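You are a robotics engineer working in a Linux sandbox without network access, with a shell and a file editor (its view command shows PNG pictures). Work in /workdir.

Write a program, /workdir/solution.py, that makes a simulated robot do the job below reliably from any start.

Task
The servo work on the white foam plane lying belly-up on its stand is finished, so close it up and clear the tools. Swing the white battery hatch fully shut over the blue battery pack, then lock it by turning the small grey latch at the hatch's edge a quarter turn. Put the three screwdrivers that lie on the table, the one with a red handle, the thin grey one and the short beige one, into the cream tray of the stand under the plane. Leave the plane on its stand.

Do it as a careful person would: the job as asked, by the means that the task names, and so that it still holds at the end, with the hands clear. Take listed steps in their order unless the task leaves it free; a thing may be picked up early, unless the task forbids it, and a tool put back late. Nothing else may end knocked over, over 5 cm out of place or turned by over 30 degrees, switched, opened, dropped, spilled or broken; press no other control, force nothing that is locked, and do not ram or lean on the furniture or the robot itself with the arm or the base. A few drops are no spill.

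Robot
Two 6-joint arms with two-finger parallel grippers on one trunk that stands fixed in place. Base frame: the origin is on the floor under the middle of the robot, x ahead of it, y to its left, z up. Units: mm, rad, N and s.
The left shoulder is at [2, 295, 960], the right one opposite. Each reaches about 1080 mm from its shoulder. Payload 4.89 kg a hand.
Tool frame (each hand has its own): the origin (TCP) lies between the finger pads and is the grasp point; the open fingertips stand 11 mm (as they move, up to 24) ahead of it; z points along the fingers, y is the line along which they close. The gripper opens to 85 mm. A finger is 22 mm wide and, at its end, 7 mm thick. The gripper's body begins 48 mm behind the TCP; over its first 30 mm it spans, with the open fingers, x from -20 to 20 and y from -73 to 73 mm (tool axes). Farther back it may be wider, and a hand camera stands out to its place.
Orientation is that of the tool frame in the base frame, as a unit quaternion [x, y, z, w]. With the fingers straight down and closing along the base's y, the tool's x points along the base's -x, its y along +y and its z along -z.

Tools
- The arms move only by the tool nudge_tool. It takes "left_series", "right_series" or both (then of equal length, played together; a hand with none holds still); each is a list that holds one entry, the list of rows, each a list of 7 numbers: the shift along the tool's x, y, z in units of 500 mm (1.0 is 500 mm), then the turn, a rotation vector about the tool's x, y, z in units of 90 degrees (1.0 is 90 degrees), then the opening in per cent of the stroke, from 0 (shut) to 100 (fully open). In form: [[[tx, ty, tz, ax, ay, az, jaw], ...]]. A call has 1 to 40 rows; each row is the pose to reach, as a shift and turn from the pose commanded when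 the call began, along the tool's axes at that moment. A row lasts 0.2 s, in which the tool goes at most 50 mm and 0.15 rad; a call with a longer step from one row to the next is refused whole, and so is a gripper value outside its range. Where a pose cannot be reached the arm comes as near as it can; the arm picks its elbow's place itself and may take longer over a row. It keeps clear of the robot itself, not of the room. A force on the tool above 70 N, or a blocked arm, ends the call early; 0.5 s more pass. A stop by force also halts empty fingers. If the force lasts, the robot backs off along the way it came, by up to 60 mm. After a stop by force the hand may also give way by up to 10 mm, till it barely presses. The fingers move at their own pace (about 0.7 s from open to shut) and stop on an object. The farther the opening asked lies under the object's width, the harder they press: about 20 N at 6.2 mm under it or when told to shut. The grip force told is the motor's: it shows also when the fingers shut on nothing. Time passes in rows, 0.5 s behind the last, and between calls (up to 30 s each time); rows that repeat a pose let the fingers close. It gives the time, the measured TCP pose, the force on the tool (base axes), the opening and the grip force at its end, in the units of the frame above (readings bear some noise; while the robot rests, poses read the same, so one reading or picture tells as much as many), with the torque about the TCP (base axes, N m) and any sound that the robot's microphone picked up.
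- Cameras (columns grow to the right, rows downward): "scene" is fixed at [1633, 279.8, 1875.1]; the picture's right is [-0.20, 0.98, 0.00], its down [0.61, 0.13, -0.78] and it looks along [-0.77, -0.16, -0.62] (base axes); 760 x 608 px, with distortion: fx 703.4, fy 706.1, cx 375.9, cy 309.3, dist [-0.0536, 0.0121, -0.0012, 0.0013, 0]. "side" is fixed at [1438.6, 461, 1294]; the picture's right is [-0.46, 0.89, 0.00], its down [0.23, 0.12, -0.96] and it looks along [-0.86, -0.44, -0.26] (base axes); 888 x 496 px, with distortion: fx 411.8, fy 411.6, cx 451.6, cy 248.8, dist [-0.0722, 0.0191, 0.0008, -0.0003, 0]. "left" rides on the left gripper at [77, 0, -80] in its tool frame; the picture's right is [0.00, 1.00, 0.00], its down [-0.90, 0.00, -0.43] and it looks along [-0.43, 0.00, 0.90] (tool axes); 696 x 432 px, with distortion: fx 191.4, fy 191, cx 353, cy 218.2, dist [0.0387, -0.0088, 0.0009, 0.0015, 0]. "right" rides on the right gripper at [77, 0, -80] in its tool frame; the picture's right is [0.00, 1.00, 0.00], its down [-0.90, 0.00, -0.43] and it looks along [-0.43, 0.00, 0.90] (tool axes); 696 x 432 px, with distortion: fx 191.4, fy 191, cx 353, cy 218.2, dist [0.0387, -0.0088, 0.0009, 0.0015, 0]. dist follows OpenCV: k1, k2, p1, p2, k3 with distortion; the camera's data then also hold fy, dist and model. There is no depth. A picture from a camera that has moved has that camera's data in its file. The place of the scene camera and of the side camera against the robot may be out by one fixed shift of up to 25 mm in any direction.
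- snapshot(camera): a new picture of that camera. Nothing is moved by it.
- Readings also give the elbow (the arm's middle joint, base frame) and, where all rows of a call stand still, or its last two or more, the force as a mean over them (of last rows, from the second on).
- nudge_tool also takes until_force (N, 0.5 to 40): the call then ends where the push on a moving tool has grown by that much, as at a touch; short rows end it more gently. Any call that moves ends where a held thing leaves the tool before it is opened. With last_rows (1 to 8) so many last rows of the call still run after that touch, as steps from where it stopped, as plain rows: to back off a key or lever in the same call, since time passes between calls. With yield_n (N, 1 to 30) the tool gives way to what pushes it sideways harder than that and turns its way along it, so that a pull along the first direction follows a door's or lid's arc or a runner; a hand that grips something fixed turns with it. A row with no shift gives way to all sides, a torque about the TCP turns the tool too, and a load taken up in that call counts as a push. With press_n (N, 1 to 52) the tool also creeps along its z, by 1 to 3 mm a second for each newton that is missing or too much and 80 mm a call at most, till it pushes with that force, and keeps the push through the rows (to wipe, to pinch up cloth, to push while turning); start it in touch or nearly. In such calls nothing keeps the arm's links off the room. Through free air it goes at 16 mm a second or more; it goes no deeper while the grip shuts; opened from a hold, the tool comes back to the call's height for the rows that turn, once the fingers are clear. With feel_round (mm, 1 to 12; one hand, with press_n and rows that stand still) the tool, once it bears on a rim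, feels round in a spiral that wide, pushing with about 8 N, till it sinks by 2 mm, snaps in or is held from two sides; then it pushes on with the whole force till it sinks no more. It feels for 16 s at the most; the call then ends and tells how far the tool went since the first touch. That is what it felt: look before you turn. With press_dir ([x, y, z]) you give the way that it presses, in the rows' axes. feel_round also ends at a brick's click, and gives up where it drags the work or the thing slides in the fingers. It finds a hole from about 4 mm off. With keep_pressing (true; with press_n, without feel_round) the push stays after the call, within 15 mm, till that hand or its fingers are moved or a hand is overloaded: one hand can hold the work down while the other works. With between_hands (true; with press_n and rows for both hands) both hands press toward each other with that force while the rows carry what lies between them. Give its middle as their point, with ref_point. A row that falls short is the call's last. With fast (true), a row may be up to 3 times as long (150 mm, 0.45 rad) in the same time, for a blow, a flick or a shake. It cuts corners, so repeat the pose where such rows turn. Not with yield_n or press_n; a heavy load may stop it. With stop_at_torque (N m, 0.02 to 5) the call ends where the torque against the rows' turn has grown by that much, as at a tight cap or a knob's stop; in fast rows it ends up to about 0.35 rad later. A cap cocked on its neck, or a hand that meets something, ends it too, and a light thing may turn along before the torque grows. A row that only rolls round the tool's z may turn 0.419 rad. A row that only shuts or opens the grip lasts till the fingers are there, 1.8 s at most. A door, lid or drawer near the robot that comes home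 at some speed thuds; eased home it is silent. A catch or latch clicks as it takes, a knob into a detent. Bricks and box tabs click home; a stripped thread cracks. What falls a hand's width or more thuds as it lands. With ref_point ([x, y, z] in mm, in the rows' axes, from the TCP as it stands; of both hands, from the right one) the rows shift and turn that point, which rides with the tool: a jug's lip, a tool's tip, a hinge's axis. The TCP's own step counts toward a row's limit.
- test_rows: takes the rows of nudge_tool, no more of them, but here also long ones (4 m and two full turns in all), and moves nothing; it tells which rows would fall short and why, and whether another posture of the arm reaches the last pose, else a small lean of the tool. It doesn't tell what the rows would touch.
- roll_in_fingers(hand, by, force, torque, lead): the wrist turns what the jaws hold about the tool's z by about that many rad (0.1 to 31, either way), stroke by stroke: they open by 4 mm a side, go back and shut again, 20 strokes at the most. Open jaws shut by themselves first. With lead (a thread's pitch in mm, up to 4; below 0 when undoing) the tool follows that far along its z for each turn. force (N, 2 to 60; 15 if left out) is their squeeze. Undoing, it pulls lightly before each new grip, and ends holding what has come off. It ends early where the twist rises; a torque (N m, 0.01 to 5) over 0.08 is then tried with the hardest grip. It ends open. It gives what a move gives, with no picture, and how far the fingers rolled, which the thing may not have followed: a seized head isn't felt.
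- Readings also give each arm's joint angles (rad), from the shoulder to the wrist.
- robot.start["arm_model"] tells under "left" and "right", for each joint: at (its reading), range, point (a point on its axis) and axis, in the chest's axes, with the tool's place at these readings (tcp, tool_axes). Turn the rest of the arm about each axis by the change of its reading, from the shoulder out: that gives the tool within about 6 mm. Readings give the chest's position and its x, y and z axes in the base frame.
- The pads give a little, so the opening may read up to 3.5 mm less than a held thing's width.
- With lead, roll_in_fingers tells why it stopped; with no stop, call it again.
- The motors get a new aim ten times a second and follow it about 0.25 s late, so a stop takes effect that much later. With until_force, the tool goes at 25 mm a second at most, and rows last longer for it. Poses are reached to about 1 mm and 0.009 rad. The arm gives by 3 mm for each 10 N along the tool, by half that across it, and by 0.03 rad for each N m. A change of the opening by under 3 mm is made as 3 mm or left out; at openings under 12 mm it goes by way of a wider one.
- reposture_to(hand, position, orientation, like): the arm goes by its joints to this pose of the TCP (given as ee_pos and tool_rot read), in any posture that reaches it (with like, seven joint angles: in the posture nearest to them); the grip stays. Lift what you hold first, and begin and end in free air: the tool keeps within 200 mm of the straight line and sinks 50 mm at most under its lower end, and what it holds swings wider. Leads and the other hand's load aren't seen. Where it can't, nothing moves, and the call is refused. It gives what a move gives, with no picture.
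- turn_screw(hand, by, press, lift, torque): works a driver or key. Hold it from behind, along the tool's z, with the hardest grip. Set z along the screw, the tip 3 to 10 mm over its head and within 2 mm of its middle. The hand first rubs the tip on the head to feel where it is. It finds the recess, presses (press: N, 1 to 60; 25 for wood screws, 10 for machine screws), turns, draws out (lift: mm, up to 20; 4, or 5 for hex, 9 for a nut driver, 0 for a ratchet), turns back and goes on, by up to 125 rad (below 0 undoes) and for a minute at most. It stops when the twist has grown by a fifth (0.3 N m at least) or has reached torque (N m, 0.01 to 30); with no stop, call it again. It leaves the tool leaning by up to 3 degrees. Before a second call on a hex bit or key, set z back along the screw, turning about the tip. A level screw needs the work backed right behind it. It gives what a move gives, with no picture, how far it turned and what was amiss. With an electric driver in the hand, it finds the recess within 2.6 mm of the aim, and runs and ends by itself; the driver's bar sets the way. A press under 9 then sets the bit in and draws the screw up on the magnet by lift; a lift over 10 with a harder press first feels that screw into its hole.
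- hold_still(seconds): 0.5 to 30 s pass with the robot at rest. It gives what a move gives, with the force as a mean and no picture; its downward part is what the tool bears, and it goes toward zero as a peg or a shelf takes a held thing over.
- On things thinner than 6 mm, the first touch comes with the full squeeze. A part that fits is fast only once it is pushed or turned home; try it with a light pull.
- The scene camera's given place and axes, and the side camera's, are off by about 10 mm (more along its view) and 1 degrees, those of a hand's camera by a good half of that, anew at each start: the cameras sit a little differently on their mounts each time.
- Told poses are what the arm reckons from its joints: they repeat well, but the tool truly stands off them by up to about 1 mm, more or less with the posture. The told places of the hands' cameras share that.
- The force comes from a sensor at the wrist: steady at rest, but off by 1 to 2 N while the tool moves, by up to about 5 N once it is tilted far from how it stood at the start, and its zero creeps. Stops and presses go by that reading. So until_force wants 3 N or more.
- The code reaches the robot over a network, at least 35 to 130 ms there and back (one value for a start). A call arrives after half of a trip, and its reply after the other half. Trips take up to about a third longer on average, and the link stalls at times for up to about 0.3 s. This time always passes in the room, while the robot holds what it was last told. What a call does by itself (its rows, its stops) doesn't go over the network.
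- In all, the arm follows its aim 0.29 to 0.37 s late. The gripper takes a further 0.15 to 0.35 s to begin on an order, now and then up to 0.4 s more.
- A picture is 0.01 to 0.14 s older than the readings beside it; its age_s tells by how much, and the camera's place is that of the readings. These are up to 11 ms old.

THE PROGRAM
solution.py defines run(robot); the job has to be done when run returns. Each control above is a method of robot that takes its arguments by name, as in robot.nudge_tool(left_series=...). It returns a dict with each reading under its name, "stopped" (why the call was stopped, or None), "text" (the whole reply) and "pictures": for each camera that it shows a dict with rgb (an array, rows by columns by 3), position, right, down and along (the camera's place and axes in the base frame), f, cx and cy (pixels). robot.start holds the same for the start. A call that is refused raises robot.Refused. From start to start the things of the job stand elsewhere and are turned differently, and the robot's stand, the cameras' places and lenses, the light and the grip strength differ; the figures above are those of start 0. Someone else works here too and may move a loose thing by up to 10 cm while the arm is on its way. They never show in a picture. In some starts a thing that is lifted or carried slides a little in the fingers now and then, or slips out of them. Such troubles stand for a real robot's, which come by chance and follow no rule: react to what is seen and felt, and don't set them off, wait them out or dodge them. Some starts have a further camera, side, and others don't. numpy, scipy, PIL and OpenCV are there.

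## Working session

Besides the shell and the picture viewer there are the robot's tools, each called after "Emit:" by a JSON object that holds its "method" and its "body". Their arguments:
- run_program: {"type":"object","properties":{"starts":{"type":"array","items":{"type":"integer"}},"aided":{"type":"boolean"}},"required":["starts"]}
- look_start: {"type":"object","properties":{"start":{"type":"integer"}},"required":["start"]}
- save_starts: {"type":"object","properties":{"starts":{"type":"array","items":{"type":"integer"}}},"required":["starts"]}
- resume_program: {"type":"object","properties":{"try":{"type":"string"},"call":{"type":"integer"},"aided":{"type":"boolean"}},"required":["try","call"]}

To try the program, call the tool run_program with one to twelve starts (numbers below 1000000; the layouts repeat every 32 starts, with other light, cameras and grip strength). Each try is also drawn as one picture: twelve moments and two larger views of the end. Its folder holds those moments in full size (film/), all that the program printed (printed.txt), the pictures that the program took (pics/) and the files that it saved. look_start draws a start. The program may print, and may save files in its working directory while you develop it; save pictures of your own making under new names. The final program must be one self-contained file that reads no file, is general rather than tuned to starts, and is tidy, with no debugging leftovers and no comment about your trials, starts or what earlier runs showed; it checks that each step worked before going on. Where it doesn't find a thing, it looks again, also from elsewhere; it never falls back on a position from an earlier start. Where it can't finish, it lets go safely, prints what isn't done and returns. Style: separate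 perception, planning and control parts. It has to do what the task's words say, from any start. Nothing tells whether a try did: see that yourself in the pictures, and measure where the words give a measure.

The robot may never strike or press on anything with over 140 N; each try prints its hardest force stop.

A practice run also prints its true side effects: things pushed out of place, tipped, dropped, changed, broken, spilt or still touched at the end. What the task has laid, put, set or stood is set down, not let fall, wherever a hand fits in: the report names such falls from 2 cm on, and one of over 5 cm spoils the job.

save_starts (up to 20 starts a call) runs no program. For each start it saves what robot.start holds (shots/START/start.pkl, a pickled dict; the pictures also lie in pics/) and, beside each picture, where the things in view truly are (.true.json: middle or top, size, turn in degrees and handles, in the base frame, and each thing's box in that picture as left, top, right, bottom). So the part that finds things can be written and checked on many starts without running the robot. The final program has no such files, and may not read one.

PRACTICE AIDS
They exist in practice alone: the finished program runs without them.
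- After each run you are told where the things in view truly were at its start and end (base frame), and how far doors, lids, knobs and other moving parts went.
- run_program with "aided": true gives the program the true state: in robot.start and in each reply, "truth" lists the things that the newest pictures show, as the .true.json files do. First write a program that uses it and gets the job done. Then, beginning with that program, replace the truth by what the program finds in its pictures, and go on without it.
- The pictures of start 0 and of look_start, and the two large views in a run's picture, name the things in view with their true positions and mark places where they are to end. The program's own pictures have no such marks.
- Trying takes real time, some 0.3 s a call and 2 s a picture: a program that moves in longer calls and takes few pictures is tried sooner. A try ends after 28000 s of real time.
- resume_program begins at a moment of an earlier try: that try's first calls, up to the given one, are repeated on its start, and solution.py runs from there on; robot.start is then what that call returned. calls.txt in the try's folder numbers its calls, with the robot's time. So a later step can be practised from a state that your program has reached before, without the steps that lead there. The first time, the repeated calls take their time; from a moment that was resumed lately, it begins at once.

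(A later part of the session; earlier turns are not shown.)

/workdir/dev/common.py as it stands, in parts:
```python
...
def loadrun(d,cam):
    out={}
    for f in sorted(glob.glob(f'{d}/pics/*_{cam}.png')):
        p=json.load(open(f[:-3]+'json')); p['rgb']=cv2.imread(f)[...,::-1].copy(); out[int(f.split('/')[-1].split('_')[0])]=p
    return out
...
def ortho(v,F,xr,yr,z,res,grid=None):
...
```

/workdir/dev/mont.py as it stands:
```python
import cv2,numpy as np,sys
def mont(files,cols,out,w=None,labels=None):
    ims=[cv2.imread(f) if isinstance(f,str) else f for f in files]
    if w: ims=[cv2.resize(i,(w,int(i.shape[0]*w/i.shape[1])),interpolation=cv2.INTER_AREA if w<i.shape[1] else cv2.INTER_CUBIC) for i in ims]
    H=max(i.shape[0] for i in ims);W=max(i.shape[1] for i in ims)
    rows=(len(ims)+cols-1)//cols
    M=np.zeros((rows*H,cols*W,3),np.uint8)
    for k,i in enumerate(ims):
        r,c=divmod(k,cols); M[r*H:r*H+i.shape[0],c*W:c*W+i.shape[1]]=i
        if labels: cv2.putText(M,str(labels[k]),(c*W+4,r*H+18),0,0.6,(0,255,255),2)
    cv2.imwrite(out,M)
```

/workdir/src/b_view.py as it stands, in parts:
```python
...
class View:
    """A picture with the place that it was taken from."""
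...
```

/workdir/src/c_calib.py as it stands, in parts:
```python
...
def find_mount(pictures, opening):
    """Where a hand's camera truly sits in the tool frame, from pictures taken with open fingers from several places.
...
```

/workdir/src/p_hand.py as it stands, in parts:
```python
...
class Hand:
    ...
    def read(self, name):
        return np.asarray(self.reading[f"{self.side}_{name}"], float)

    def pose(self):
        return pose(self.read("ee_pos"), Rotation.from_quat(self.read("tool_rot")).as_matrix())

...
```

View /workdir/out/a.png

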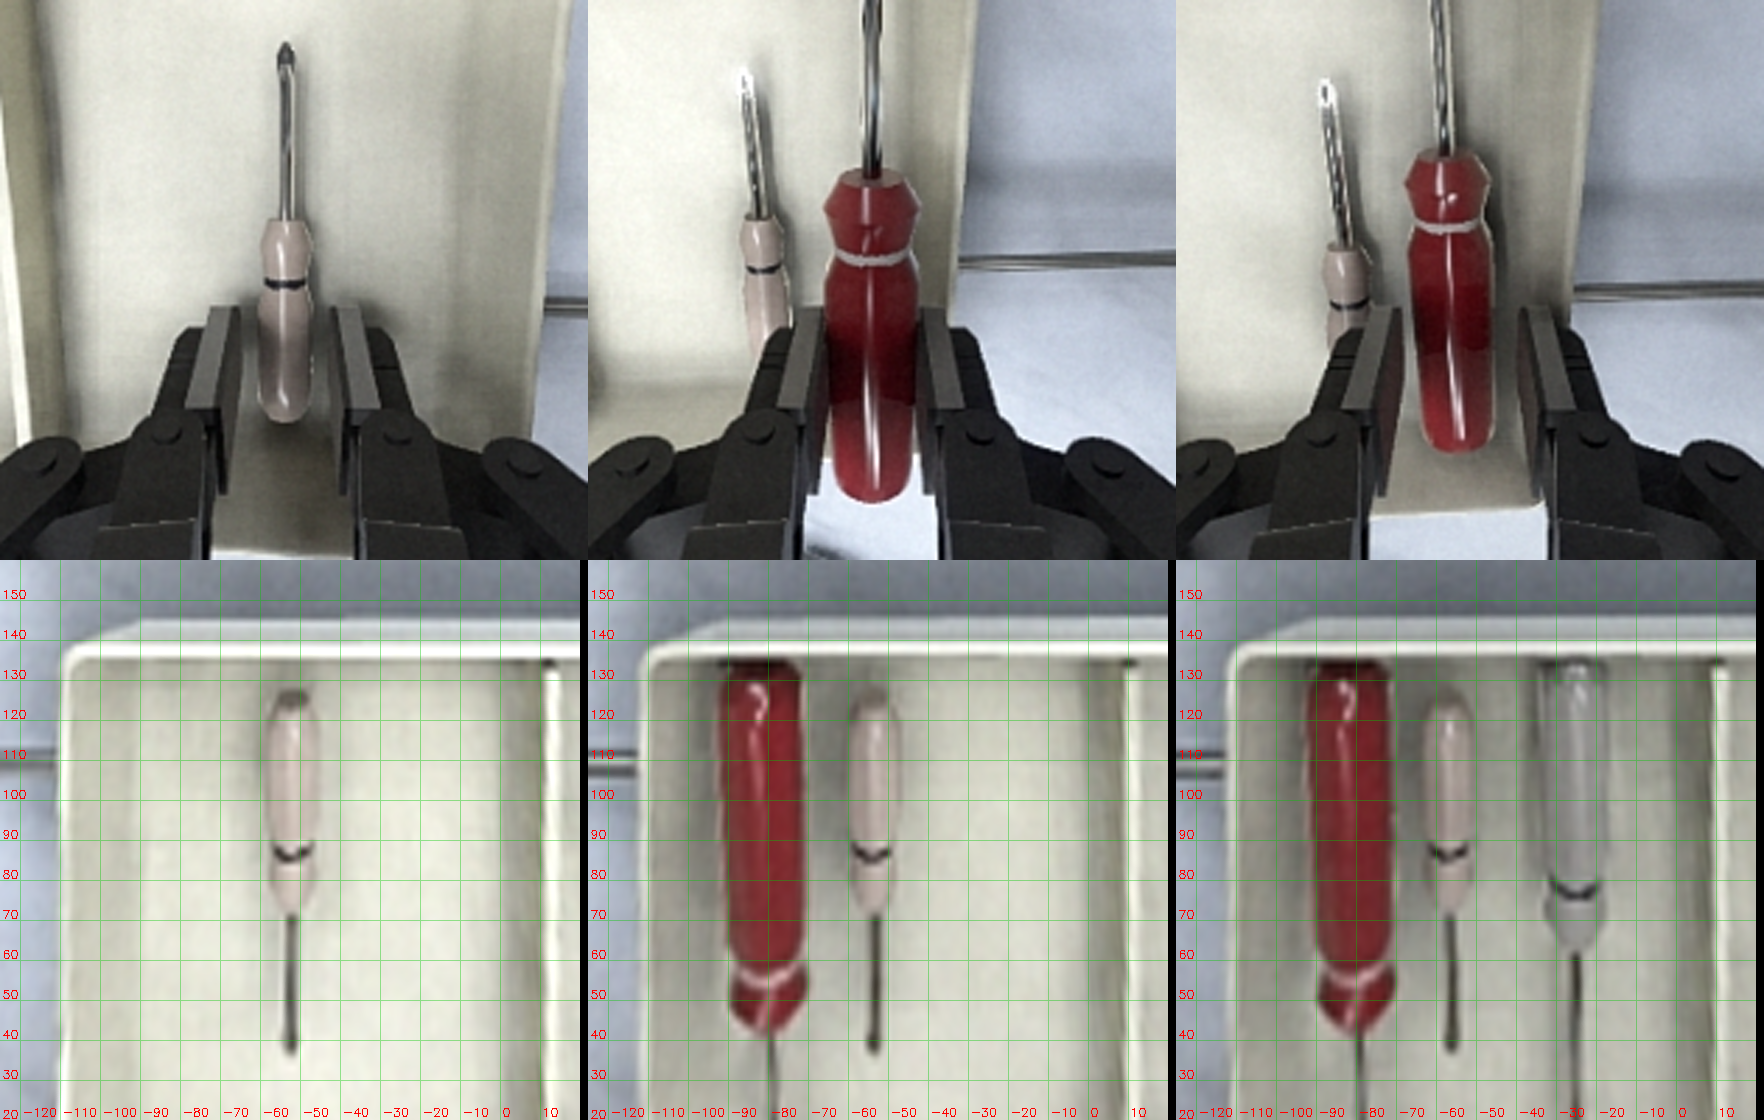

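```bash
cd /workdir && cat > dev/t.py <<'E'
exec(open('/workdir/dev/common.py').read())
R=loadrun('runs/007_start3','left'); ks=[k for k in R if k>0]
m,f=find_mount([R[k] for k in ks[:4]],85)
ims=[]
for k,x in ((95,7.5),(95,11),(95,0)):
    v=View(R[k]); v.pose=m; v.rgb=np.float32(255*(v.rgb/255)**0.5)
    F=pose((x,0,0),np.array([[0,0,1],[1,0,0],[0,1,0]]))
    ims.append(ortho(v,F,(-60,60),(-60,35),0,0.19,5))
mont(ims,3,'out/a.png')
E
python3 dev/t.py
```

```text
(no output)
```

View /workdir/out/a.png

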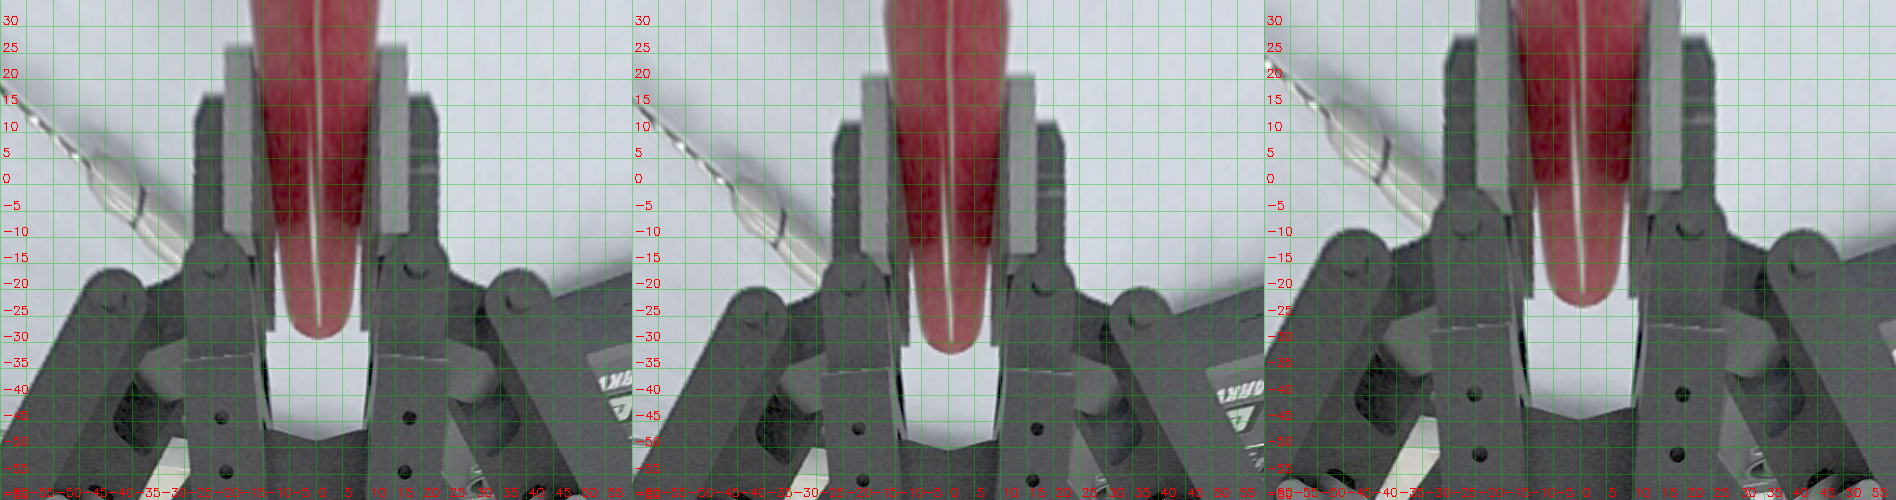

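```bash
cd /workdir && ls && wc -l src/*.py dev/*.py && cat dev/build.py dev/note.py && cat src/a_geom.py src/b_view.py src/c_calib.py
```

```text
dev
out
pics
runs
shots
solution.py
src
start0
   60 src/a_geom.py
  109 src/b_view.py
   95 src/c_calib.py
   83 src/d_plane.py
   98 src/e_table.py
   98 src/k_kin.py
  120 src/l_plan.py
   87 src/p_hand.py
   98 src/q_plane.py
  144 src/r_tools.py
   47 dev/ba0.py
    5 dev/build.py
   34 dev/cam0.py
   48 dev/common.py
   16 dev/ex1.py
   33 dev/ex2.py
   43 dev/ex3.py
   26 dev/fitfeat.py
   39 dev/lib0.py
   11 dev/mont.py
   20 dev/note.py
   33 dev/padfit.py
   12 dev/summ.py
    9 dev/t.py
    9 dev/t2.py
 1377 total
import glob,sys
parts=[open(f).read() for f in sorted(glob.glob('/workdir/src/[0a-z]_*.py'))]
txt=''.join(parts)
for extra in sys.argv[1:]: txt+='\n\n'+open(extra).read()
open('/workdir/solution.py','w').write(txt)
np.set_printoptions(suppress=True,linewidth=220,precision=2)
LOG=[];COL=[];PLAN=[]
def _fmt(a):
    if isinstance(a,np.ndarray) and a.shape==(4,4): return '[%.1f %.1f %.1f yaw %.1f]'%(*a[:3,3],heading(a))
    if isinstance(a,dict) and 'clock' in a:
        s='left' if abs(a['left_finger_force'])>abs(a['right_finger_force']) or a['left_opening']<84 else 'right'
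        return 't=%s F=%s T=%s open=%s/%s stop=%s %s'%(a['clock'],a[s+'_force'],a[s+'_ft_torque'],a[s+'_opening'],a[s+'_finger_force'],a['stopped'] and a['stopped'][:90],[l for l in a['text'].split('\n') if 'heard' in l] or '')
    if isinstance(a,View): return ''
    if isinstance(a,Screwdriver): return a.name
    if isinstance(a,list): return '['+' '.join(_fmt(x) for x in a)+']'
    if isinstance(a,(float,np.floating)): return '%.2f'%a
    return str(a)
def NOTE(*a): print(*[_fmt(x) for x in a],flush=True)
_play=Hand.play
def play(self,poses,**o):
    r=_play(self,poses,**o)
    h=[l for l in self.reading['text'].split('\n') if 'heard' in l]
    if h or (r and not o): NOTE('  ..',self.reading)
    return r
Hand.play=play
import itertools
from collections import namedtuple

import cv2
import numpy as np
from scipy.optimize import least_squares
from scipy.spatial.transform import Rotation


# ======================================================================== geometry

def unit(v):
    v = np.asarray(v, float)
    return v / np.linalg.norm(v, axis=-1, keepdims=True)


def pose(position=(0, 0, 0), rotation=None):
    """A 4 x 4 pose; a stack of positions and rotations gives a stack of poses."""
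    position = np.asarray(position, float)
    out = np.zeros(position.shape[:-1] + (4, 4))
    out[..., :3, :3] = np.eye(3) if rotation is None else rotation
    out[..., :3, 3] = position
    out[..., 3, 3] = 1
    return out


def turned(axes, *degrees):
    """The rotation by these angles about the named axes, each carried along by those before it."""
    return Rotation.from_euler(axes.upper(), degrees, degrees=True).as_matrix().reshape(3, 3)


def displaced(steps):
    """Poses from rows of a shift (mm) and a rotation vector (degrees)."""
    steps = np.asarray(steps, float)
    return pose(steps[..., :3], Rotation.from_rotvec(np.radians(steps[..., 3:])).as_matrix())


def apply(poses, points):
    """The points, given in the frame of each pose, in the frame that the poses are given in."""
    points = np.asarray(points, float)
    shift = poses[..., :3, 3] if points.ndim == 1 else poses[..., None, :3, 3]
    return points @ np.swapaxes(poses[..., :3, :3], -1, -2) + shift


def heading(frame):
    """Direction of a frame's x axis on the floor plan, in degrees."""
    return np.degrees(np.arctan2(frame[1, 0], frame[0, 0]))


def levelled(frame):
    return pose(frame[:3, 3], turned("z", heading(frame)))


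def wrapped(degrees):
    return (degrees + 180) % 360 - 180


def fingers_down(yaw, pitch=0.0, roll=0.0):
    """Tool rotation with the fingers down and its x along yaw, then tipped about its y and its x."""
    return turned("zx", yaw, 180) @ turned("yx", pitch, roll)


# ======================================================================== perception: pictures

class View:
    """A picture with the place that it was taken from."""

    def __init__(self, picture):
        self.rgb = np.asarray(picture["rgb"], np.float32)
        self.focal = np.array([picture["f"], picture.get("fy", picture["f"])])
        self.centre = np.array([picture["cx"], picture["cy"]])
        self.dist = np.asarray(picture.get("dist", np.zeros(5)), float)
        axes = Rotation.from_matrix(np.column_stack([picture[k] for k in ("right", "down", "along")]))
        self.told = pose(picture["position"], axes.as_matrix())
        self.pose = self.told
        grey = self.rgb.mean(axis=2)
        red, green, blue = np.moveaxis(np.log(self.rgb + 12), 2, 0)
        self.channels = {"light": grey / max(np.percentile(grey, 90), 1.0), "warmth": red - blue, "redness": red - green}
        self.clear = np.ones(grey.shape, np.float32)
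        self._smoothed = {}

    def pixels(self, local):
        """Pixel places of points in the camera's frame; those out of its field land off the picture."""
        depth = np.maximum(local[..., 2], 1e-3)
        x, y = np.clip(local[..., 0] / depth, -2.2, 2.2), np.clip(local[..., 1] / depth, -1.5, 1.5)
        k1, k2, p1, p2, k3 = self.dist
        r2 = x * x + y * y
        gain = 1 + r2 * (k1 + r2 * (k2 + r2 * k3))
        u = self.focal[0] * (x * gain + 2 * p1 * x * y + p2 * (r2 + 2 * x * x)) + self.centre[0]
        v = self.focal[1] * (y * gain + 2 * p2 * x * y + p1 * (r2 + 2 * y * y)) + self.centre[1]
        return np.where(r2 < 4.6, u, -9).astype(np.float32), v.astype(np.float32)

    def project(self, frames, points):
        return self.pixels(apply(np.linalg.inv(self.pose) @ frames, points))

    def rays(self, pixels):
        """Directions, in the camera's frame and with z = 1, of the rays through these pixels."""
        matrix = np.array([[self.focal[0], 0, self.centre[0]], [0, self.focal[1], self.centre[1]], [0, 0, 1]])
        flat = cv2.undistortPoints(np.asarray(pixels, float).reshape(-1, 1, 2), matrix, self.dist)[:, 0]
        return np.column_stack([flat, np.ones(len(flat))])

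    def sample(self, channel, sigma, frames, points):
        """A smoothed channel at these points of each frame; NaN off the picture and behind the robot's fingers."""
        if (channel, sigma) not in self._smoothed:
            smooth = cv2.GaussianBlur(self.channels[channel], (0, 0), sigma)
            self._smoothed[channel, sigma] = np.where(self.clear > 0, smooth, np.nan).astype(np.float32)
        return cv2.remap(self._smoothed[channel, sigma], *self.project(frames, points), cv2.INTER_LINEAR,
                         borderMode=cv2.BORDER_CONSTANT, borderValue=np.nan)


class Outline:
    """Edges of a thing in its own frame: points, each with the direction in which a picture's channel rises."""

    def __init__(self, channel="light"):
        self.channel, self.points, self.rising = channel, np.zeros((0, 3)), np.zeros((0, 3))

    def add(self, points, rising):
        self.points = np.vstack([self.points, points])
        self.rising = np.vstack([self.rising, np.broadcast_to(unit(rising), np.shape(points))])
        return self

    def edge(self, start, end, rising, count):
        return self.add(np.linspace(start, end, count), rising)

    def line(self, start, end, across, count, sign=1):
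        """A dark line (or a light one, with sign -1); across reaches from its middle to one side."""
        across = np.asarray(across, float)
        for side in (across, -across):
            self.edge(start + side, end + side, sign * side, count)
        return self

    def ring(self, centre, first, second, count, sign=1):
        """An ellipse with these half axes, dark inside (or light, with sign -1)."""
        angles = np.arange(count)[:, None] * 2 * np.pi / count
        spokes = np.cos(angles) * first + np.sin(angles) * second
        return self.add(centre + spokes, sign * spokes)

    def contrasts(self, view, frames, reach, sigma):
        """For each frame and point, by how much the channel rises; NaN where it is not in view."""
        both = np.vstack([self.points + reach * self.rising, self.points - reach * self.rising])
        values = view.sample(self.channel, sigma, frames, both)
        return values[:, :len(self.points)] - values[:, len(self.points):]

    def score(self, views, frames, reach, sigma, full=0.25):
        """How well the edges show in the views with the thing at each of the frames, from -1 to 1."""
        return np.mean([np.nan_to_num(np.tanh(self.contrasts(view, frames, reach, sigma) / full)).mean(axis=1)
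                        for view in views], axis=0)

    def best(self, views, frames, reach, sigma, count):
        """So many of the frames as score best."""
        return frames[np.argsort(-in_batches(lambda batch: self.score(views, batch, reach, sigma), frames))[:count]]


def in_batches(function, frames):
    return np.concatenate([function(frames[i:i + 4000]) for i in range(0, len(frames), 4000)])


def climb(score, frame, spread, rounds=12, tries=120):
    """The frame near the given one that scores best; spread is the search's width in mm and degrees."""
    random = np.random.default_rng(0)
    mean, shape = np.zeros(6), np.diag(np.asarray(spread, float))
    for _ in range(rounds):
        steps = mean + random.normal(size=(tries, len(shape))) @ shape
        steps[0] = mean
        best = steps[np.argsort(-score(frame @ displaced(steps)))[:tries // 8]]
        shape = np.linalg.qr(np.vstack([0.75 * (best - mean) / np.sqrt(len(best)), 0.55 * shape]), mode="r")
        mean = best.mean(axis=0)
    frame = frame @ displaced(mean)
    return frame, float(score(frame[None])[0])


# ======================================================================== perception: the hand camera's mount

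TOLD_MOUNT = pose((77, 0, -80.4), turned("yz", -25.47, 90))     # the camera in the tool frame, as told
PAD_TIP = 11.0                                                  # open fingertips, ahead of the TCP
STROKE = 85.0                                                   # between the open fingers


def fingertip(opening):
    """How far the fingertips stand ahead of the TCP at this opening."""
    return np.interp(opening, (0, 15, 30, 45, 60, 72, 85), (24.2, 24.0, 23.0, 21.6, 19.3, 16.0, PAD_TIP))


def pad_outline(opening):
    """The silhouette of both open finger pads as the hand's camera sees it, in the tool frame."""
    outline, half = Outline(), opening / 2
    for side in (1, -1):
        inner, outer = side * half, side * (half + 6.6)
        outline.edge((-11, inner, PAD_TIP - 32), (-11, inner, PAD_TIP - 5), (-1, -side, 0), 14)
        outline.edge((-6, inner, PAD_TIP), (6, inner, PAD_TIP), (0, -side / 2, 1), 8)
        outline.edge((11, outer, PAD_TIP - 9), (11, outer, PAD_TIP - 5), (1, side, 0), 4)
        outline.edge((9.7, inner + side, PAD_TIP - 1.2), (9.7, outer - side, PAD_TIP - 1.2), (1, 0, 1), 6)
    return outline


def matched_rays(views):
    """Rays to the same spots of the room in pairs of views: (first view, second view, rays, rays)."""
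    sift, found = cv2.SIFT_create(contrastThreshold=0.02, enable_precise_upscale=True), []
    for view in views:
        points, looks = sift.detectAndCompute(np.uint8(255 * (view.rgb.mean(axis=2) / 255) ** 0.7), None)
        if looks is not None and len(looks) > 20:
            found.append((view, np.array([p.pt for p in points]), np.sqrt(looks / looks.sum(axis=1, keepdims=True))))
    pairs = []
    for (one, at_one, looks_one), (two, at_two, looks_two) in itertools.combinations(found, 2):
        likeness = looks_one @ looks_two.T
        partner, gaps = likeness.argmax(axis=1), 1 - np.sort(likeness, axis=1)[:, -2:]
        keep = (likeness.argmax(axis=0)[partner] == np.arange(len(partner))) & (gaps[:, 1] < 0.64 * gaps[:, 0])
        keep &= np.linalg.norm(at_one - at_two[partner], axis=1) > 3
        if keep.sum() > 8 and np.linalg.norm(one.told[:3, 3] - two.told[:3, 3]) > 25:
            pairs.append((one, two, one.rays(at_one[keep]), two.rays(at_two[partner[keep]])))
    return pairs


def ray_misses(pairs, correction):
    """By how many pixels matched rays miss each other if the camera sits off its told place by correction."""
    misses = []
    for one, two, rays_one, rays_two in pairs:
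        step = np.linalg.inv(two.told @ correction) @ one.told @ correction
        essential = np.cross(step[:3, 3], step[:3, :3], axisb=0).T
        lines_two, lines_one = rays_one @ essential.T, rays_two @ essential
        size = np.sqrt((lines_two[:, :2] ** 2 + lines_one[:, :2] ** 2).sum(axis=1))
        misses.append(one.focal[0] * (rays_two * lines_two).sum(axis=1) / size)
    return np.concatenate(misses)


def find_mount(pictures, opening):
    """Where a hand's camera truly sits in the tool frame, from pictures taken with open fingers from several places.

    The pads, which stand still in the pictures, give its place; the room, which moves, gives its axes.
    """
    views = [View(picture) for picture in pictures]
    still = View(pictures[0])
    still.channels["light"], still.pose = np.mean([view.channels["light"] for view in views], axis=0), np.eye(4)
    pads, pairs = pad_outline(opening), matched_rays(views)

    def fit_place(tool, spread):
        return climb(lambda frames: pads.score([still], frames, 0.5, 0.7, 0.5), tool, [spread] * 3 + [0] * 3)

    def about_tips(angles):
        return pose((0, 0, PAD_TIP)) @ displaced([0, 0, 0, *angles]) @ pose((0, 0, -PAD_TIP))

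    shifts = np.array(list(itertools.product(range(-24, 25, 2), range(-24, 25, 2), range(-34, 35, 2))), float)
    tool, score = fit_place(pads.best([still], np.linalg.inv(TOLD_MOUNT) @ pose(shifts), 2, 1.5, 1)[0], 1.5)
    for softness in (2.0, 0.5) if pairs else ():
        def misses(angles):
            return np.r_[ray_misses(pairs, np.linalg.inv(tool @ about_tips(angles) @ TOLD_MOUNT)), angles]
        tool = tool @ about_tips(least_squares(misses, np.zeros(3), loss="cauchy", f_scale=softness).x)
        tool, score = fit_place(tool, 0.5)
    return np.linalg.inv(tool), score


def hand_view(picture, mount, opening):
    """A hand camera's picture, put at its true place and with the fingers masked out."""
    view = View(picture)
    view.pose = view.told @ np.linalg.inv(TOLD_MOUNT) @ mount
    height, width = view.clear.shape
    grid = np.stack(np.meshgrid(np.arange(1.5, width, 4), np.arange(1.5, height, 4)), axis=-1)
    rays, hidden = view.rays(grid) @ mount[:3, :3].T, False
    for x in (-12, 0, 12):
        _, y, z = (mount[:3, 3] + rays * (x - mount[0, 3]) / np.minimum(rays[:, :1], -1e-3)).T
        beside, knuckle = np.abs(y) - opening / 2, np.maximum(fingertip(opening) - 25 - z, 0)
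        hidden |= (z < fingertip(opening) + 2.5) & (beside < 10 + 1.5 * knuckle) & ((beside > -2.5 - knuckle / 3) | (z < -44))
    view.clear = cv2.resize(np.float32(~hidden).reshape(grid.shape[:2]), (width, height), interpolation=cv2.INTER_NEAREST)
    return view
```

```bash
cd /workdir && cat src/d_plane.py src/e_table.py
```

```text
# ======================================================================== perception: the plane, its hatch and its latch
# The plane's frame has its origin in the latch's pivot, level with the shut hatch; x points to the nose, z up.

VENTS = ((-105.5, -18.7, 10.4), (-150.0, -24.4, 7.8), (-188.0, -28.6, 6.0))     # holes in the belly: x, z, radius
HINGE = np.array([0.0, -45.3, -1.2])                                            # a point on the hatch's hinge line


def gear_outline():
    """The wire of the landing gear, next to the latch."""
    outline = Outline()
    for side in (1, -1):
        outline.line((-21, side * 4, -5.1), (-21, side * 13, -5.1), (1.2, 0, 0), 6)
        outline.line((-21.4, side * 35, 1.7), (-27.2, side * 95, 56), (1.5, 0, 0), 8)
    return outline


def plane_outline():
    outline = gear_outline()
    for x, z, radius in VENTS:
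        outline.ring((x, 0, z), (radius, 0, 0.1 * radius), (0, radius, 0), 12)
    for side in (1, -1):
        outline.ring((-28.3, side * 117.3, 69.8), (13.6, 0, 0), (0, 0, 13.6), 12, -1)
        outline.edge((-260, side * 23.6, -45), (-190, side * 33.6, -45), (0, -side, 0), 6)
        outline.edge((-170, side * 30.6, -28), (-100, side * 38.9, -28), (0, -side, 0), 6)
        outline.edge((-80, side * 36, -12), (-35, side * 40, -12), (0, -side, 0), 4)
    return outline


def dark_spots(view, count):
    """Pixel places of the most striking round dark spots."""
    smooth = cv2.GaussianBlur(view.channels["light"], (0, 0), 4.5)
    xx, yy, xy = (cv2.Sobel(smooth, cv2.CV_32F, *order) for order in ((2, 0), (0, 2), (1, 1)))
    strength = np.where(xx > 0, xx * yy - xy * xy, 0) * view.clear
    rows, columns = np.nonzero(strength == cv2.dilate(strength, np.ones((13, 13))))
    best = np.argsort(-strength[rows, columns])[:count]
    return np.column_stack([columns[best], rows[best]])


def fit_plane(views, guess, spread=1.0):
    outline = plane_outline()
    guess, _ = climb(lambda frames: outline.score(views, frames, 3, 1.5), guess, spread * np.array([6, 6, 8, 3, 3, 3]))
    return climb(lambda frames: outline.score(views, frames, 1.2, 0.7, 0.4), guess, (1.5, 1.5, 2, 1, 1, 1))


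def find_plane(views):
    """The plane's frame and how well it fits: each dark spot is tried as the belly's first hole, at any height and turn."""
    outline, seen = plane_outline(), views[0]
    rays = seen.rays(dark_spots(seen, 20)) @ seen.pose[:3, :3].T
    rays = rays[rays[:, 2] < -0.5]
    holes = seen.pose[:3, 3] + np.concatenate([rays * drop / -rays[:, 2:] for drop in np.geomspace(150, 520, 30)])
    turns = displaced([(0, 0, 0, 0, 0, yaw) for yaw in range(0, 360, 5)]) @ pose((-VENTS[0][0], 0, -VENTS[0][1]))
    frames = (pose(holes)[:, None] @ turns).reshape(-1, 4, 4)
    frames = outline.best([seen], frames, 5, 2.5, 2000)
    return max((fit_plane(views, frame) for frame in outline.best(views, frames, 5, 2.5, 3)), key=lambda fit: fit[1])


def hatch_frame(plane, angle):
    """The plane's frame, swung about the hinge with the hatch."""
    return plane @ pose(HINGE, turned("x", angle)) @ pose(-HINGE)


def hatch_angle(views, plane):
    """How far the hatch stands open, in degrees, by its free edge, its two ends and its slots."""
    outline = Outline().edge((14, 43.6, 0), (58, 43.6, 0), (0, -1, 0), 10).edge((100, 43.6, 0), (142, 43.6, 0), (0, -1, 0), 10)
    outline.edge((9.3, -15, -1), (9.3, 41, -1), (1, 0, 0), 10).edge((146, -15, -1), (146, 41, -1), (-1, 0, 0), 10)
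    for x in (111.3, 119.3, 127.3):
        outline.line((x, -14, 0), (x, 14, 0), (1.8, 0, 0), 3)
    angles = np.arange(-5, 170, 0.5)
    frames = np.array([hatch_frame(plane, angle) for angle in angles])
    scores = [np.nan_to_num(np.tanh(np.abs(outline.contrasts(view, frames, 1.2, 0.7)) / 0.12)) for view in views]
    return angles[np.mean(scores, axis=(0, 2)).argmax()]


def latch_angle(views, plane):
    """How far the grey latch's tongue is turned away from the hatch, in degrees: 0 is locked, 90 is open."""
    tongue = Outline().line((8, 0, 1.5), (16, 0, 1.5), (0, 5.2, 0), 9).edge((17.2, -4, 1.5), (17.2, 4, 1.5), (1, 0, 0), 9)
    angles = np.arange(-30, 120, 0.5)
    turns = displaced([(0, 0, 0, 0, 0, angle) for angle in angles])
    off_the_gap = np.abs(apply(turns, tongue.points)[..., 0] - 6.7) > 4
    contrasts = np.nan_to_num([np.tanh(tongue.contrasts(view, plane @ turns, 1.0, 0.7) / 0.25) for view in views])
    return angles[((contrasts.mean(axis=0) * off_the_gap).sum(axis=1) / (off_the_gap.sum(axis=1) + 2)).argmax()]


# ======================================================================== perception: the tray and the screwdrivers
# The tray's frame has its origin in the middle of its rim; x points to the plane's nose, z up.
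# A screwdriver's frame has its origin on its axis, where the handle is gripped; x points to the tip, z up.

TRAY_HALF = np.array([106.0, 150.0])
TRAY_FLOOR, TABLE = -31.5, -54.0                                # heights in the tray's frame

Screwdriver = namedtuple("Screwdriver", "name butt neck tip radius warmth")
BEIGE = Screwdriver("short beige screwdriver", -21, 31, 70, 6.5, 0.2)
GREY = Screwdriver("thin grey screwdriver", -34, 37, 122, 8.3, 0.14)
RED = Screwdriver("red screwdriver", -41, 46, 119, 10.0, 0.9)


def find_tray(views, plane):
    """The frame of the cream tray, sought on the stand under the plane, and how well it fits."""
    x, y = TRAY_HALF
    cream = Outline("warmth").edge((-x, 10 - y, 0), (-x, y - 10, 0), (1, 0, 0), 24)
    cream.edge((10 - x, -y, 0), (x - 10, -y, 0), (0, 1, 0), 10).edge((10 - x, y, 0), (x - 10, y, 0), (0, -1, 0), 16)
    cream.edge((10 - x, y - 2, -34), (x - 10, y - 2, -34), (0, -1, 0), 10)
    rim = Outline().edge((-x, 0, 0), (-x, y - 10, 0), (1, 0, 0), 12).edge((x, 0, 0), (x, y - 30, 0), (-1, 0, 0), 12)
    rim.line((10 - x, y - 1, 0), (x - 10, y - 1, 0), (0, 1.3, 0), 12, -1)

    def score(frames):
        return cream.score(views, frames, 2, 1.0, 0.1) + rim.score(views, frames, 1, 0.7)

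    shifts = itertools.product(range(-100, 151, 6), range(-30, 91, 6), range(-330, -289, 10), [0], [0], range(-8, 9, 4))
    tray = cream.best(views, levelled(plane) @ displaced(list(shifts)), 6, 1.5, 1)[0]
    tray, _ = climb(lambda frames: cream.score(views, frames, 4, 1.5, 0.1), tray, (4, 4, 6, 0, 0, 2))
    return climb(score, tray, (2, 2, 3, 0, 0, 1))


def screwdriver_parts(tool):
    """Outlines that all have to show: the handle's sides and ends, warmer in colour than the cloth, and the shaft."""
    radius = tool.radius
    parts = [Outline("warmth").edge((tool.butt + 5, side * radius, 0), (tool.neck - 12, side * radius, 0), (0, -side, 0), 8)
             for side in (1, -1)]
    parts.append(Outline("warmth").edge((tool.butt, -radius / 3, 0), (tool.butt, radius / 3, 0), (1, 0, 0), 3))
    parts.append(Outline("warmth").edge((tool.neck - 2, -radius / 2, 0), (tool.neck - 2, radius / 2, 0), (-1, 0, 0), 2))
    return parts + [Outline().line((tool.neck + 5, 0, 0), (tool.tip - 8, 0, 0), (0, 1.8, 0), 12)]


def part_scores(tool, parts, views, frames, reach):
    """For each part and frame, how clearly the part shows in those views that have it in sight."""
    scores = []
    for part in parts:
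        full = 0.7 * tool.warmth if part.channel == "warmth" else 0.1
        shown = np.tanh(np.array([part.contrasts(view, frames, reach, 0.8) for view in views]) / full)
        scores.append(np.nansum(shown, axis=(0, 2)) / np.maximum(np.isfinite(shown).sum(axis=(0, 2)), len(part.points)))
    return np.array(scores)


def warm_spots(views, level, extent):
    """Places on a level frame, within its extent, that are warmer in colour than what lies round them."""
    xs, ys = (np.arange(*span, 3.0) for span in extent)
    rows = level @ pose([(0, y, 0) for y in ys])
    maps = np.array([view.sample("warmth", 1.0, rows, [(x, 0, 0) for x in xs]) for view in views])
    seen = np.isfinite(maps).sum(axis=0)
    warmth = np.where(seen > 0, np.nansum(maps, axis=0) / np.maximum(seen, 1), 9).astype(np.float32)
    above = cv2.morphologyEx(warmth, cv2.MORPH_TOPHAT, cv2.getStructuringElement(cv2.MORPH_ELLIPSE, (11, 11)))
    j, i = np.nonzero(cv2.erode(np.where(seen > 0, above, 0), np.ones((3, 3))) > 0.04)
    return np.column_stack([xs[i], ys[j], np.zeros(len(i))])


def has_colour(tool, views, frames):
    """For each frame, whether it has the colour of this screwdriver's handle, with even cloth round it."""
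    def warmth(points):
        return np.ma.masked_invalid(np.hstack([view.sample("warmth", 1.0, frames, points) for view in views]))

    handle = warmth([(x, 0, 0) for x in np.linspace(tool.butt + 6, tool.neck - 18, 5)])
    around = warmth([(x, side * (tool.radius + 8), 0) for x in np.linspace(tool.butt, tool.tip, 8) for side in (1, -1)])
    cloth = np.ma.median(around, axis=1)
    even = (np.abs(around - cloth[:, None]) < 0.07).mean(axis=1) > 0.6
    share = (np.ma.median(handle, axis=1) - cloth) / tool.warmth
    return (even & (share > 0.45) & (share < 1.8)).filled(False)


def find_screwdriver(tool, views, table, extent):
    """The screwdriver's frame if it lies on the table (a level frame) within the extent in x and y, else None."""
    parts, level = screwdriver_parts(tool), table @ pose((0, 0, tool.radius - 0.5))
    turns = displaced([(0, 0, 0, 0, 0, yaw) for yaw in range(0, 360, 10)])
    frames = (level @ pose(warm_spots(views, level, extent))[:, None] @ turns).reshape(-1, 4, 4)
    if len(frames):
        frames = frames[in_batches(lambda batch: has_colour(tool, views, batch), frames)]
    if not len(frames):
        return None
    rough = in_batches(lambda batch: part_scores(tool, parts[:4], views, batch, 4).mean(axis=0), frames)
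    best, found = 0.33, None
    for _ in range(8):
        frame = frames[rough.argmax()]
        rough[(np.linalg.norm(frames[:, :3, 3] - frame[:3, 3], axis=1) < 25) & (frames[:, :3, 0] @ frame[:3, 0] > 0)] = -1
        frame, _ = climb(lambda f: part_scores(tool, parts, views, f, 2.5).mean(axis=0), frame, (3, 2, 0, 0, 0, 4), 8, 80)
        weakest = part_scores(tool, parts, views, frame[None], 3).min()
        LOG.append((tool.name, frame, part_scores(tool, parts, views, frame[None], 3)[:, 0]))
        if weakest > best and has_colour(tool, views, frame[None])[0]:
            best, found = weakest, frame
    return found
```

```bash
cd /workdir && cat src/k_kin.py src/l_plan.py
```

```text
# ======================================================================== planning: the arm and the room it has

class ArmModel:
    """An arm's kinematics and bulk, from the description that the robot gives at the start."""

    HAND = [((0, 0, -262), (0, 0, -105), 44), ((0, -40, -62), (0, 40, -62), 26),
            ((40, 0, -110), (78, 0, -86), 24), ((-45, 0, -120), (-45, 0, -100), 25)]

    def __init__(self, start, side):
        model = start["arm_model"][side]
        chest = pose(start["chest position"], np.array(start["chest axes"]).T)
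        self.moving = [i for i, axis in enumerate(model["axis"]) if np.linalg.norm(axis) > 0.5]
        self.points = apply(chest, np.array(model["point"])[self.moving])
        self.axes = unit(np.array(model["axis"])[self.moving] @ chest[:3, :3].T)
        self.rest = np.array(model["at"])[self.moving]
        self.low, self.high = (np.array(model["range"])[self.moving] + [0.06, -0.06]).T
        self.low[2] = 0.3                                           # keep the elbow bent
        self.tool = chest @ pose(model["tcp"], np.array(model["tool_axes"]).T)
        self.spin = np.array([np.cross(np.eye(3), axis) for axis in self.axes])
        shoulder, elbow, wrist, knee = self.points[1:5]
        upper_end = elbow + self.axes[1] * ((shoulder - elbow) @ self.axes[1])
        hub = apply(self.tool, (0, 0, -242))
        capsules = [(1, shoulder, upper_end, 50), (2, upper_end, elbow, 58), (2, elbow, wrist, 42),
                    (3, wrist + 22 * unit(wrist - knee), knee, 43), (4, knee + 20 * unit(knee - hub), hub, 43)]
        capsules += [(5, apply(self.tool, a), apply(self.tool, b), radius) for a, b, radius in self.HAND]
        self.carriers = [c[0] for c in capsules]
        self.ends = np.array([c[1:3] for c in capsules])
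        self.radii = np.array([c[3] for c in capsules], float)

    def links(self, joints):
        """How each link has moved from where it was at the start."""
        angles = (joints - self.rest)[:, None, None]
        turns = np.eye(3) + np.sin(angles) * self.spin + (1 - np.cos(angles)) * self.spin @ self.spin
        steps = pose(self.points - np.einsum("nij,nj->ni", turns, self.points), turns)
        return np.array(list(itertools.accumulate(steps, np.matmul)))

    def solve(self, target, joints):
        """The joint angles next to the given ones that reach the target, or None."""
        for _ in range(25):
            links = self.links(joints)
            tool = links[-1] @ self.tool
            twist = Rotation.from_matrix(target[:3, :3] @ tool[:3, :3].T).as_rotvec()
            error = np.r_[(target[:3, 3] - tool[:3, 3]) / 300, twist]
            if np.abs(error).max() < 1e-3:
                return joints if np.all((joints > self.low) & (joints < self.high)) else None
            axes = np.einsum("nij,nj->ni", links[:, :3, :3], self.axes)
            points = np.einsum("nij,nj->ni", links[:, :3, :3], self.points) + links[:, :3, 3]
            jacobian = np.hstack([np.cross(axes, tool[:3, 3] - points) / 300, axes]).T
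            step = jacobian.T @ np.linalg.solve(jacobian @ jacobian.T + 1e-4 * np.eye(6), error)
            joints = joints + step * min(1.0, 0.4 / np.abs(step).max())
        return None

    def gaps(self, joints, balls):
        """For each part of the arm, its distance from the nearest ball (rows of x, y, z and radius)."""
        ends = apply(self.links(joints)[self.carriers], self.ends)
        return capsule_gaps(ends[:, 0], ends[:, 1], balls).min(axis=1) - self.radii


def capsule_gaps(starts, ends, balls):
    """Distances from each line segment to each ball's surface."""
    along = (ends - starts)[:, None]
    offsets = balls[None, :, :3] - starts[:, None]
    share = np.clip((offsets * along).sum(axis=2) / (along * along).sum(axis=2), 0, 1)
    return np.linalg.norm(offsets - share[..., None] * along, axis=2) - balls[:, 3]


def balls_along(corners, radius, spacing=12.0):
    """Balls in a row along a line with these corners."""
    corners = np.asarray(corners, float)
    rows = [np.linspace(a, b, int(np.linalg.norm(b - a) / spacing) + 2) for a, b in zip(corners, corners[1:])]
    centres = np.vstack(rows)
    return np.column_stack([centres, np.full(len(centres), radius)])


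def placed(frame, balls):
    return np.column_stack([apply(frame, balls[:, :3]), balls[:, 3]])


def plane_bulk(plane):
    """Balls that fill the plane and its stand."""
    body = [balls_along([(-330, 0, -65), (-90, 0, -55)], 38, 25), balls_along([(-440, 0, -70), (-330, 0, -65)], 18),
            balls_along([(232, 0, 0), (228, 0, 65)], 28), balls_along([(290, 0, -70), (345, 0, -70)], 45, 25)]
    for side in (1, -1):
        body += [balls_along([(-80, side * 26, z), (270, side * 26, z)], 26, 20) for z in (-28, -62, -96)]
        body += [balls_along([(-60, side * 24, -125), (110, side * 24, -130)], 26, 20),
                 balls_along([(-20, side * 25, -4), (-22, side * 115, 72)], 3),
                 balls_along([(-22 + 22 * np.cos(a), side * 126, 72 + 22 * np.sin(a)) for a in np.arange(8) * 0.9], 11),
                 balls_along([(-462, side * 35, -78), (-449, side * 196, -78), (-382, side * 198, -78),
                              (-370, side * 186, -78), (-333, side * 30, -78)], 5, 10),
                 balls_along([(-410, side * 30, -78), (-410, side * 190, -78)], 5, 20)]
    stand = []
    for x in (-182, 218):
        cradle = [(156, -305), (136, -147), (180, -97), (177, -72), (146, -62), (-18, -127), (-99, -20), (-124, -42),
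                  (-87, -152), (-104, -305)]
        stand += [balls_along([(x, y, z) for y, z in cradle], 13), balls_along([(x, -105, -325), (x, 162, -325)], 21)]
    return np.vstack([placed(plane, np.vstack(body)), placed(levelled(plane) @ pose(rotation=turned("z", -2)), np.vstack(stand))])


# ======================================================================== planning: ways, grasps and places

WIDE_BERTH, LEAST_BERTH = 18.0, 2.0             # more room than the first is no gain; less than the second won't do
LANES = {BEIGE: -52.0, RED: -81.0, GREY: -25.0}  # side by side in the tray's long compartment, in the order of filling
YARD = np.array([-60.0, 280.0])                 # in the tray's frame: beside the plane, where the hand has room to turn
HOVER = 85.0                                    # the hand takes its last look from this far over a grasp
CARRY = 12.0                                    # a carried screwdriver passes this far over the tray's rim

Transfer = namedtuple("Transfer", "grasp place")


def steps_between(start, end, stride, turn):
    """Poses from start (left out) to end, at most stride (mm) and turn (rad) apart."""
    shift = end[:3, 3] - start[:3, 3]
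    twist = Rotation.from_matrix(start[:3, :3].T @ end[:3, :3]).as_rotvec()
    count = int(max(np.linalg.norm(shift) / stride, np.linalg.norm(twist) / turn)) + 1
    shares = np.arange(1, count + 1)[:, None] / count
    return list(pose(start[:3, 3] + shares * shift, start[:3, :3] @ Rotation.from_rotvec(shares * twist).as_matrix()))


def at_height(frame, height):
    return pose((*frame[:2, 3], height), frame[:3, :3])


def room_along(arm, joints, waypoints, obstacles):
    """The arm's least distance from the obstacles on a way, and its joints at the end (None if out of reach)."""
    least = np.inf
    for start, end in zip(waypoints, waypoints[1:]):
        for step in steps_between(start, end, 30, 0.3):
            joints = arm.solve(step, joints)
            if joints is None:
                return -np.inf, None
            least = min(least, arm.gaps(joints, obstacles).min())
    return least, joints


def both_ways_round(start, end):
    """Two ways from start to end: with the tool swung about the vertical by the short way, and by the long way."""
    turn = wrapped(heading(end) - heading(start))
    swing = turned("z", turn / 2 - np.copysign(180, turn))
    return [end], [pose((start[:3, 3] + end[:3, 3]) / 2, swing @ start[:3, :3]), end]


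def roomiest(arm, joints, start, ways, obstacles):
    """The first of the ways that leaves a wide berth, else the one with most room; None if none will do."""
    best, most = None, LEAST_BERTH
    for way in ways:
        room, _ = room_along(arm, joints, [start] + way, obstacles)
        if room >= WIDE_BERTH:
            return way
        if room > most + 1:
            best, most = way, room
    return best


def plan_way(arm, joints, start, goal, obstacles, yard=None):
    """Waypoints through free air: straight on, else level and then down, else with the turn made in the yard."""
    height = max(start[2, 3], goal[2, 3])
    high_start, high_goal = at_height(start, height), at_height(goal, height)
    ways = list(both_ways_round(start, goal))
    ways += [[high_start, *way, goal] for way in both_ways_round(high_start, high_goal)]
    if yard is not None:
        ways += ways_by_yard(start, goal, (*yard, height))
    return roomiest(arm, joints, start, ways, obstacles)


def ways_by_yard(start, goal, yard):
    arrive, leave = pose(yard, start[:3, :3]), pose(yard, goal[:3, :3])
    return [[arrive, *way, goal] for way in both_ways_round(arrive, leave)]


def grasp_of(tool, side, pitch, roll):
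    """The TCP in a screwdriver's frame: fingers astride the handle, with their lowest corner just off the table."""
    rotation = fingers_down(side, pitch, roll)
    corner = 9 * abs(rotation[2, 0]) + (tool.radius + 6) * abs(rotation[2, 1])
    return pose(rotation[:, 2] * ((tool.radius - 2 - corner) / -rotation[2, 2] - fingertip(2 * tool.radius)), rotation)


def place_of(tool, tray, outward, roll):
    """The screwdriver's frame in its lane, at the end that the plane leaves free; tip or butt to that end."""
    y = min(TRAY_HALF[1] - 14 - (tool.tip if outward else -tool.butt), 104)
    rotation = turned("yz", -roll, 90 if outward else -90)
    return tray @ pose((LANES[tool], y, TRAY_FLOOR + tool.radius), rotation)


def plan_transfer(arm, joints, tool, lying, tray, obstacles):
    """The grasp (TCP in the screwdriver's frame) and the place that leave the arm most room; None if none will do."""
    def room_at(target, rise):
        upright = arm.solve(pose(target[:3, 3], fingers_down(180)), joints)
        if upright is None:
            upright = joints
        _, above = room_along(arm, upright, [pose(target[:3, 3], fingers_down(180)), target], obstacles[:1])
        if above is None:
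            return -np.inf
        return room_along(arm, above, [target, target, pose((0, 0, rise)) @ target], obstacles)[0]

    best, most = None, -np.inf
    options = sorted(itertools.product((0, 180), range(-20, 21, 5), (0, -6, 6, -12, 12)), key=lambda o: lean_cost(*o[1:]))
    for side, pitch, roll in options:
        if WIDE_BERTH - lean_cost(pitch, roll) <= most:
            break
        grasp = grasp_of(tool, side, pitch, roll)
        picking = min(room_at(lying @ grasp, HOVER), WIDE_BERTH)
        if picking < LEAST_BERTH or picking - lean_cost(pitch, roll) <= most:
            continue
        for outward, tilt in itertools.product((False, True), (0, 4, -4, 8)):
            place = place_of(tool, tray, outward, tilt)
            room = min(picking, room_at(place @ grasp, CARRY - TRAY_FLOOR))
            merit = room - lean_cost(pitch, roll) - 0.2 * abs(tilt)
            if room > LEAST_BERTH and merit > most:
                best, most = Transfer(grasp, place), merit
                PLAN[:] = [side, pitch, roll, outward, tilt, picking, room]
    return best


def lean_cost(pitch, roll):
    """How much room (mm) a leaning grasp has to gain to be worth its poorer hold."""
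    return 0.35 * abs(pitch) + 1.2 * abs(roll)
```

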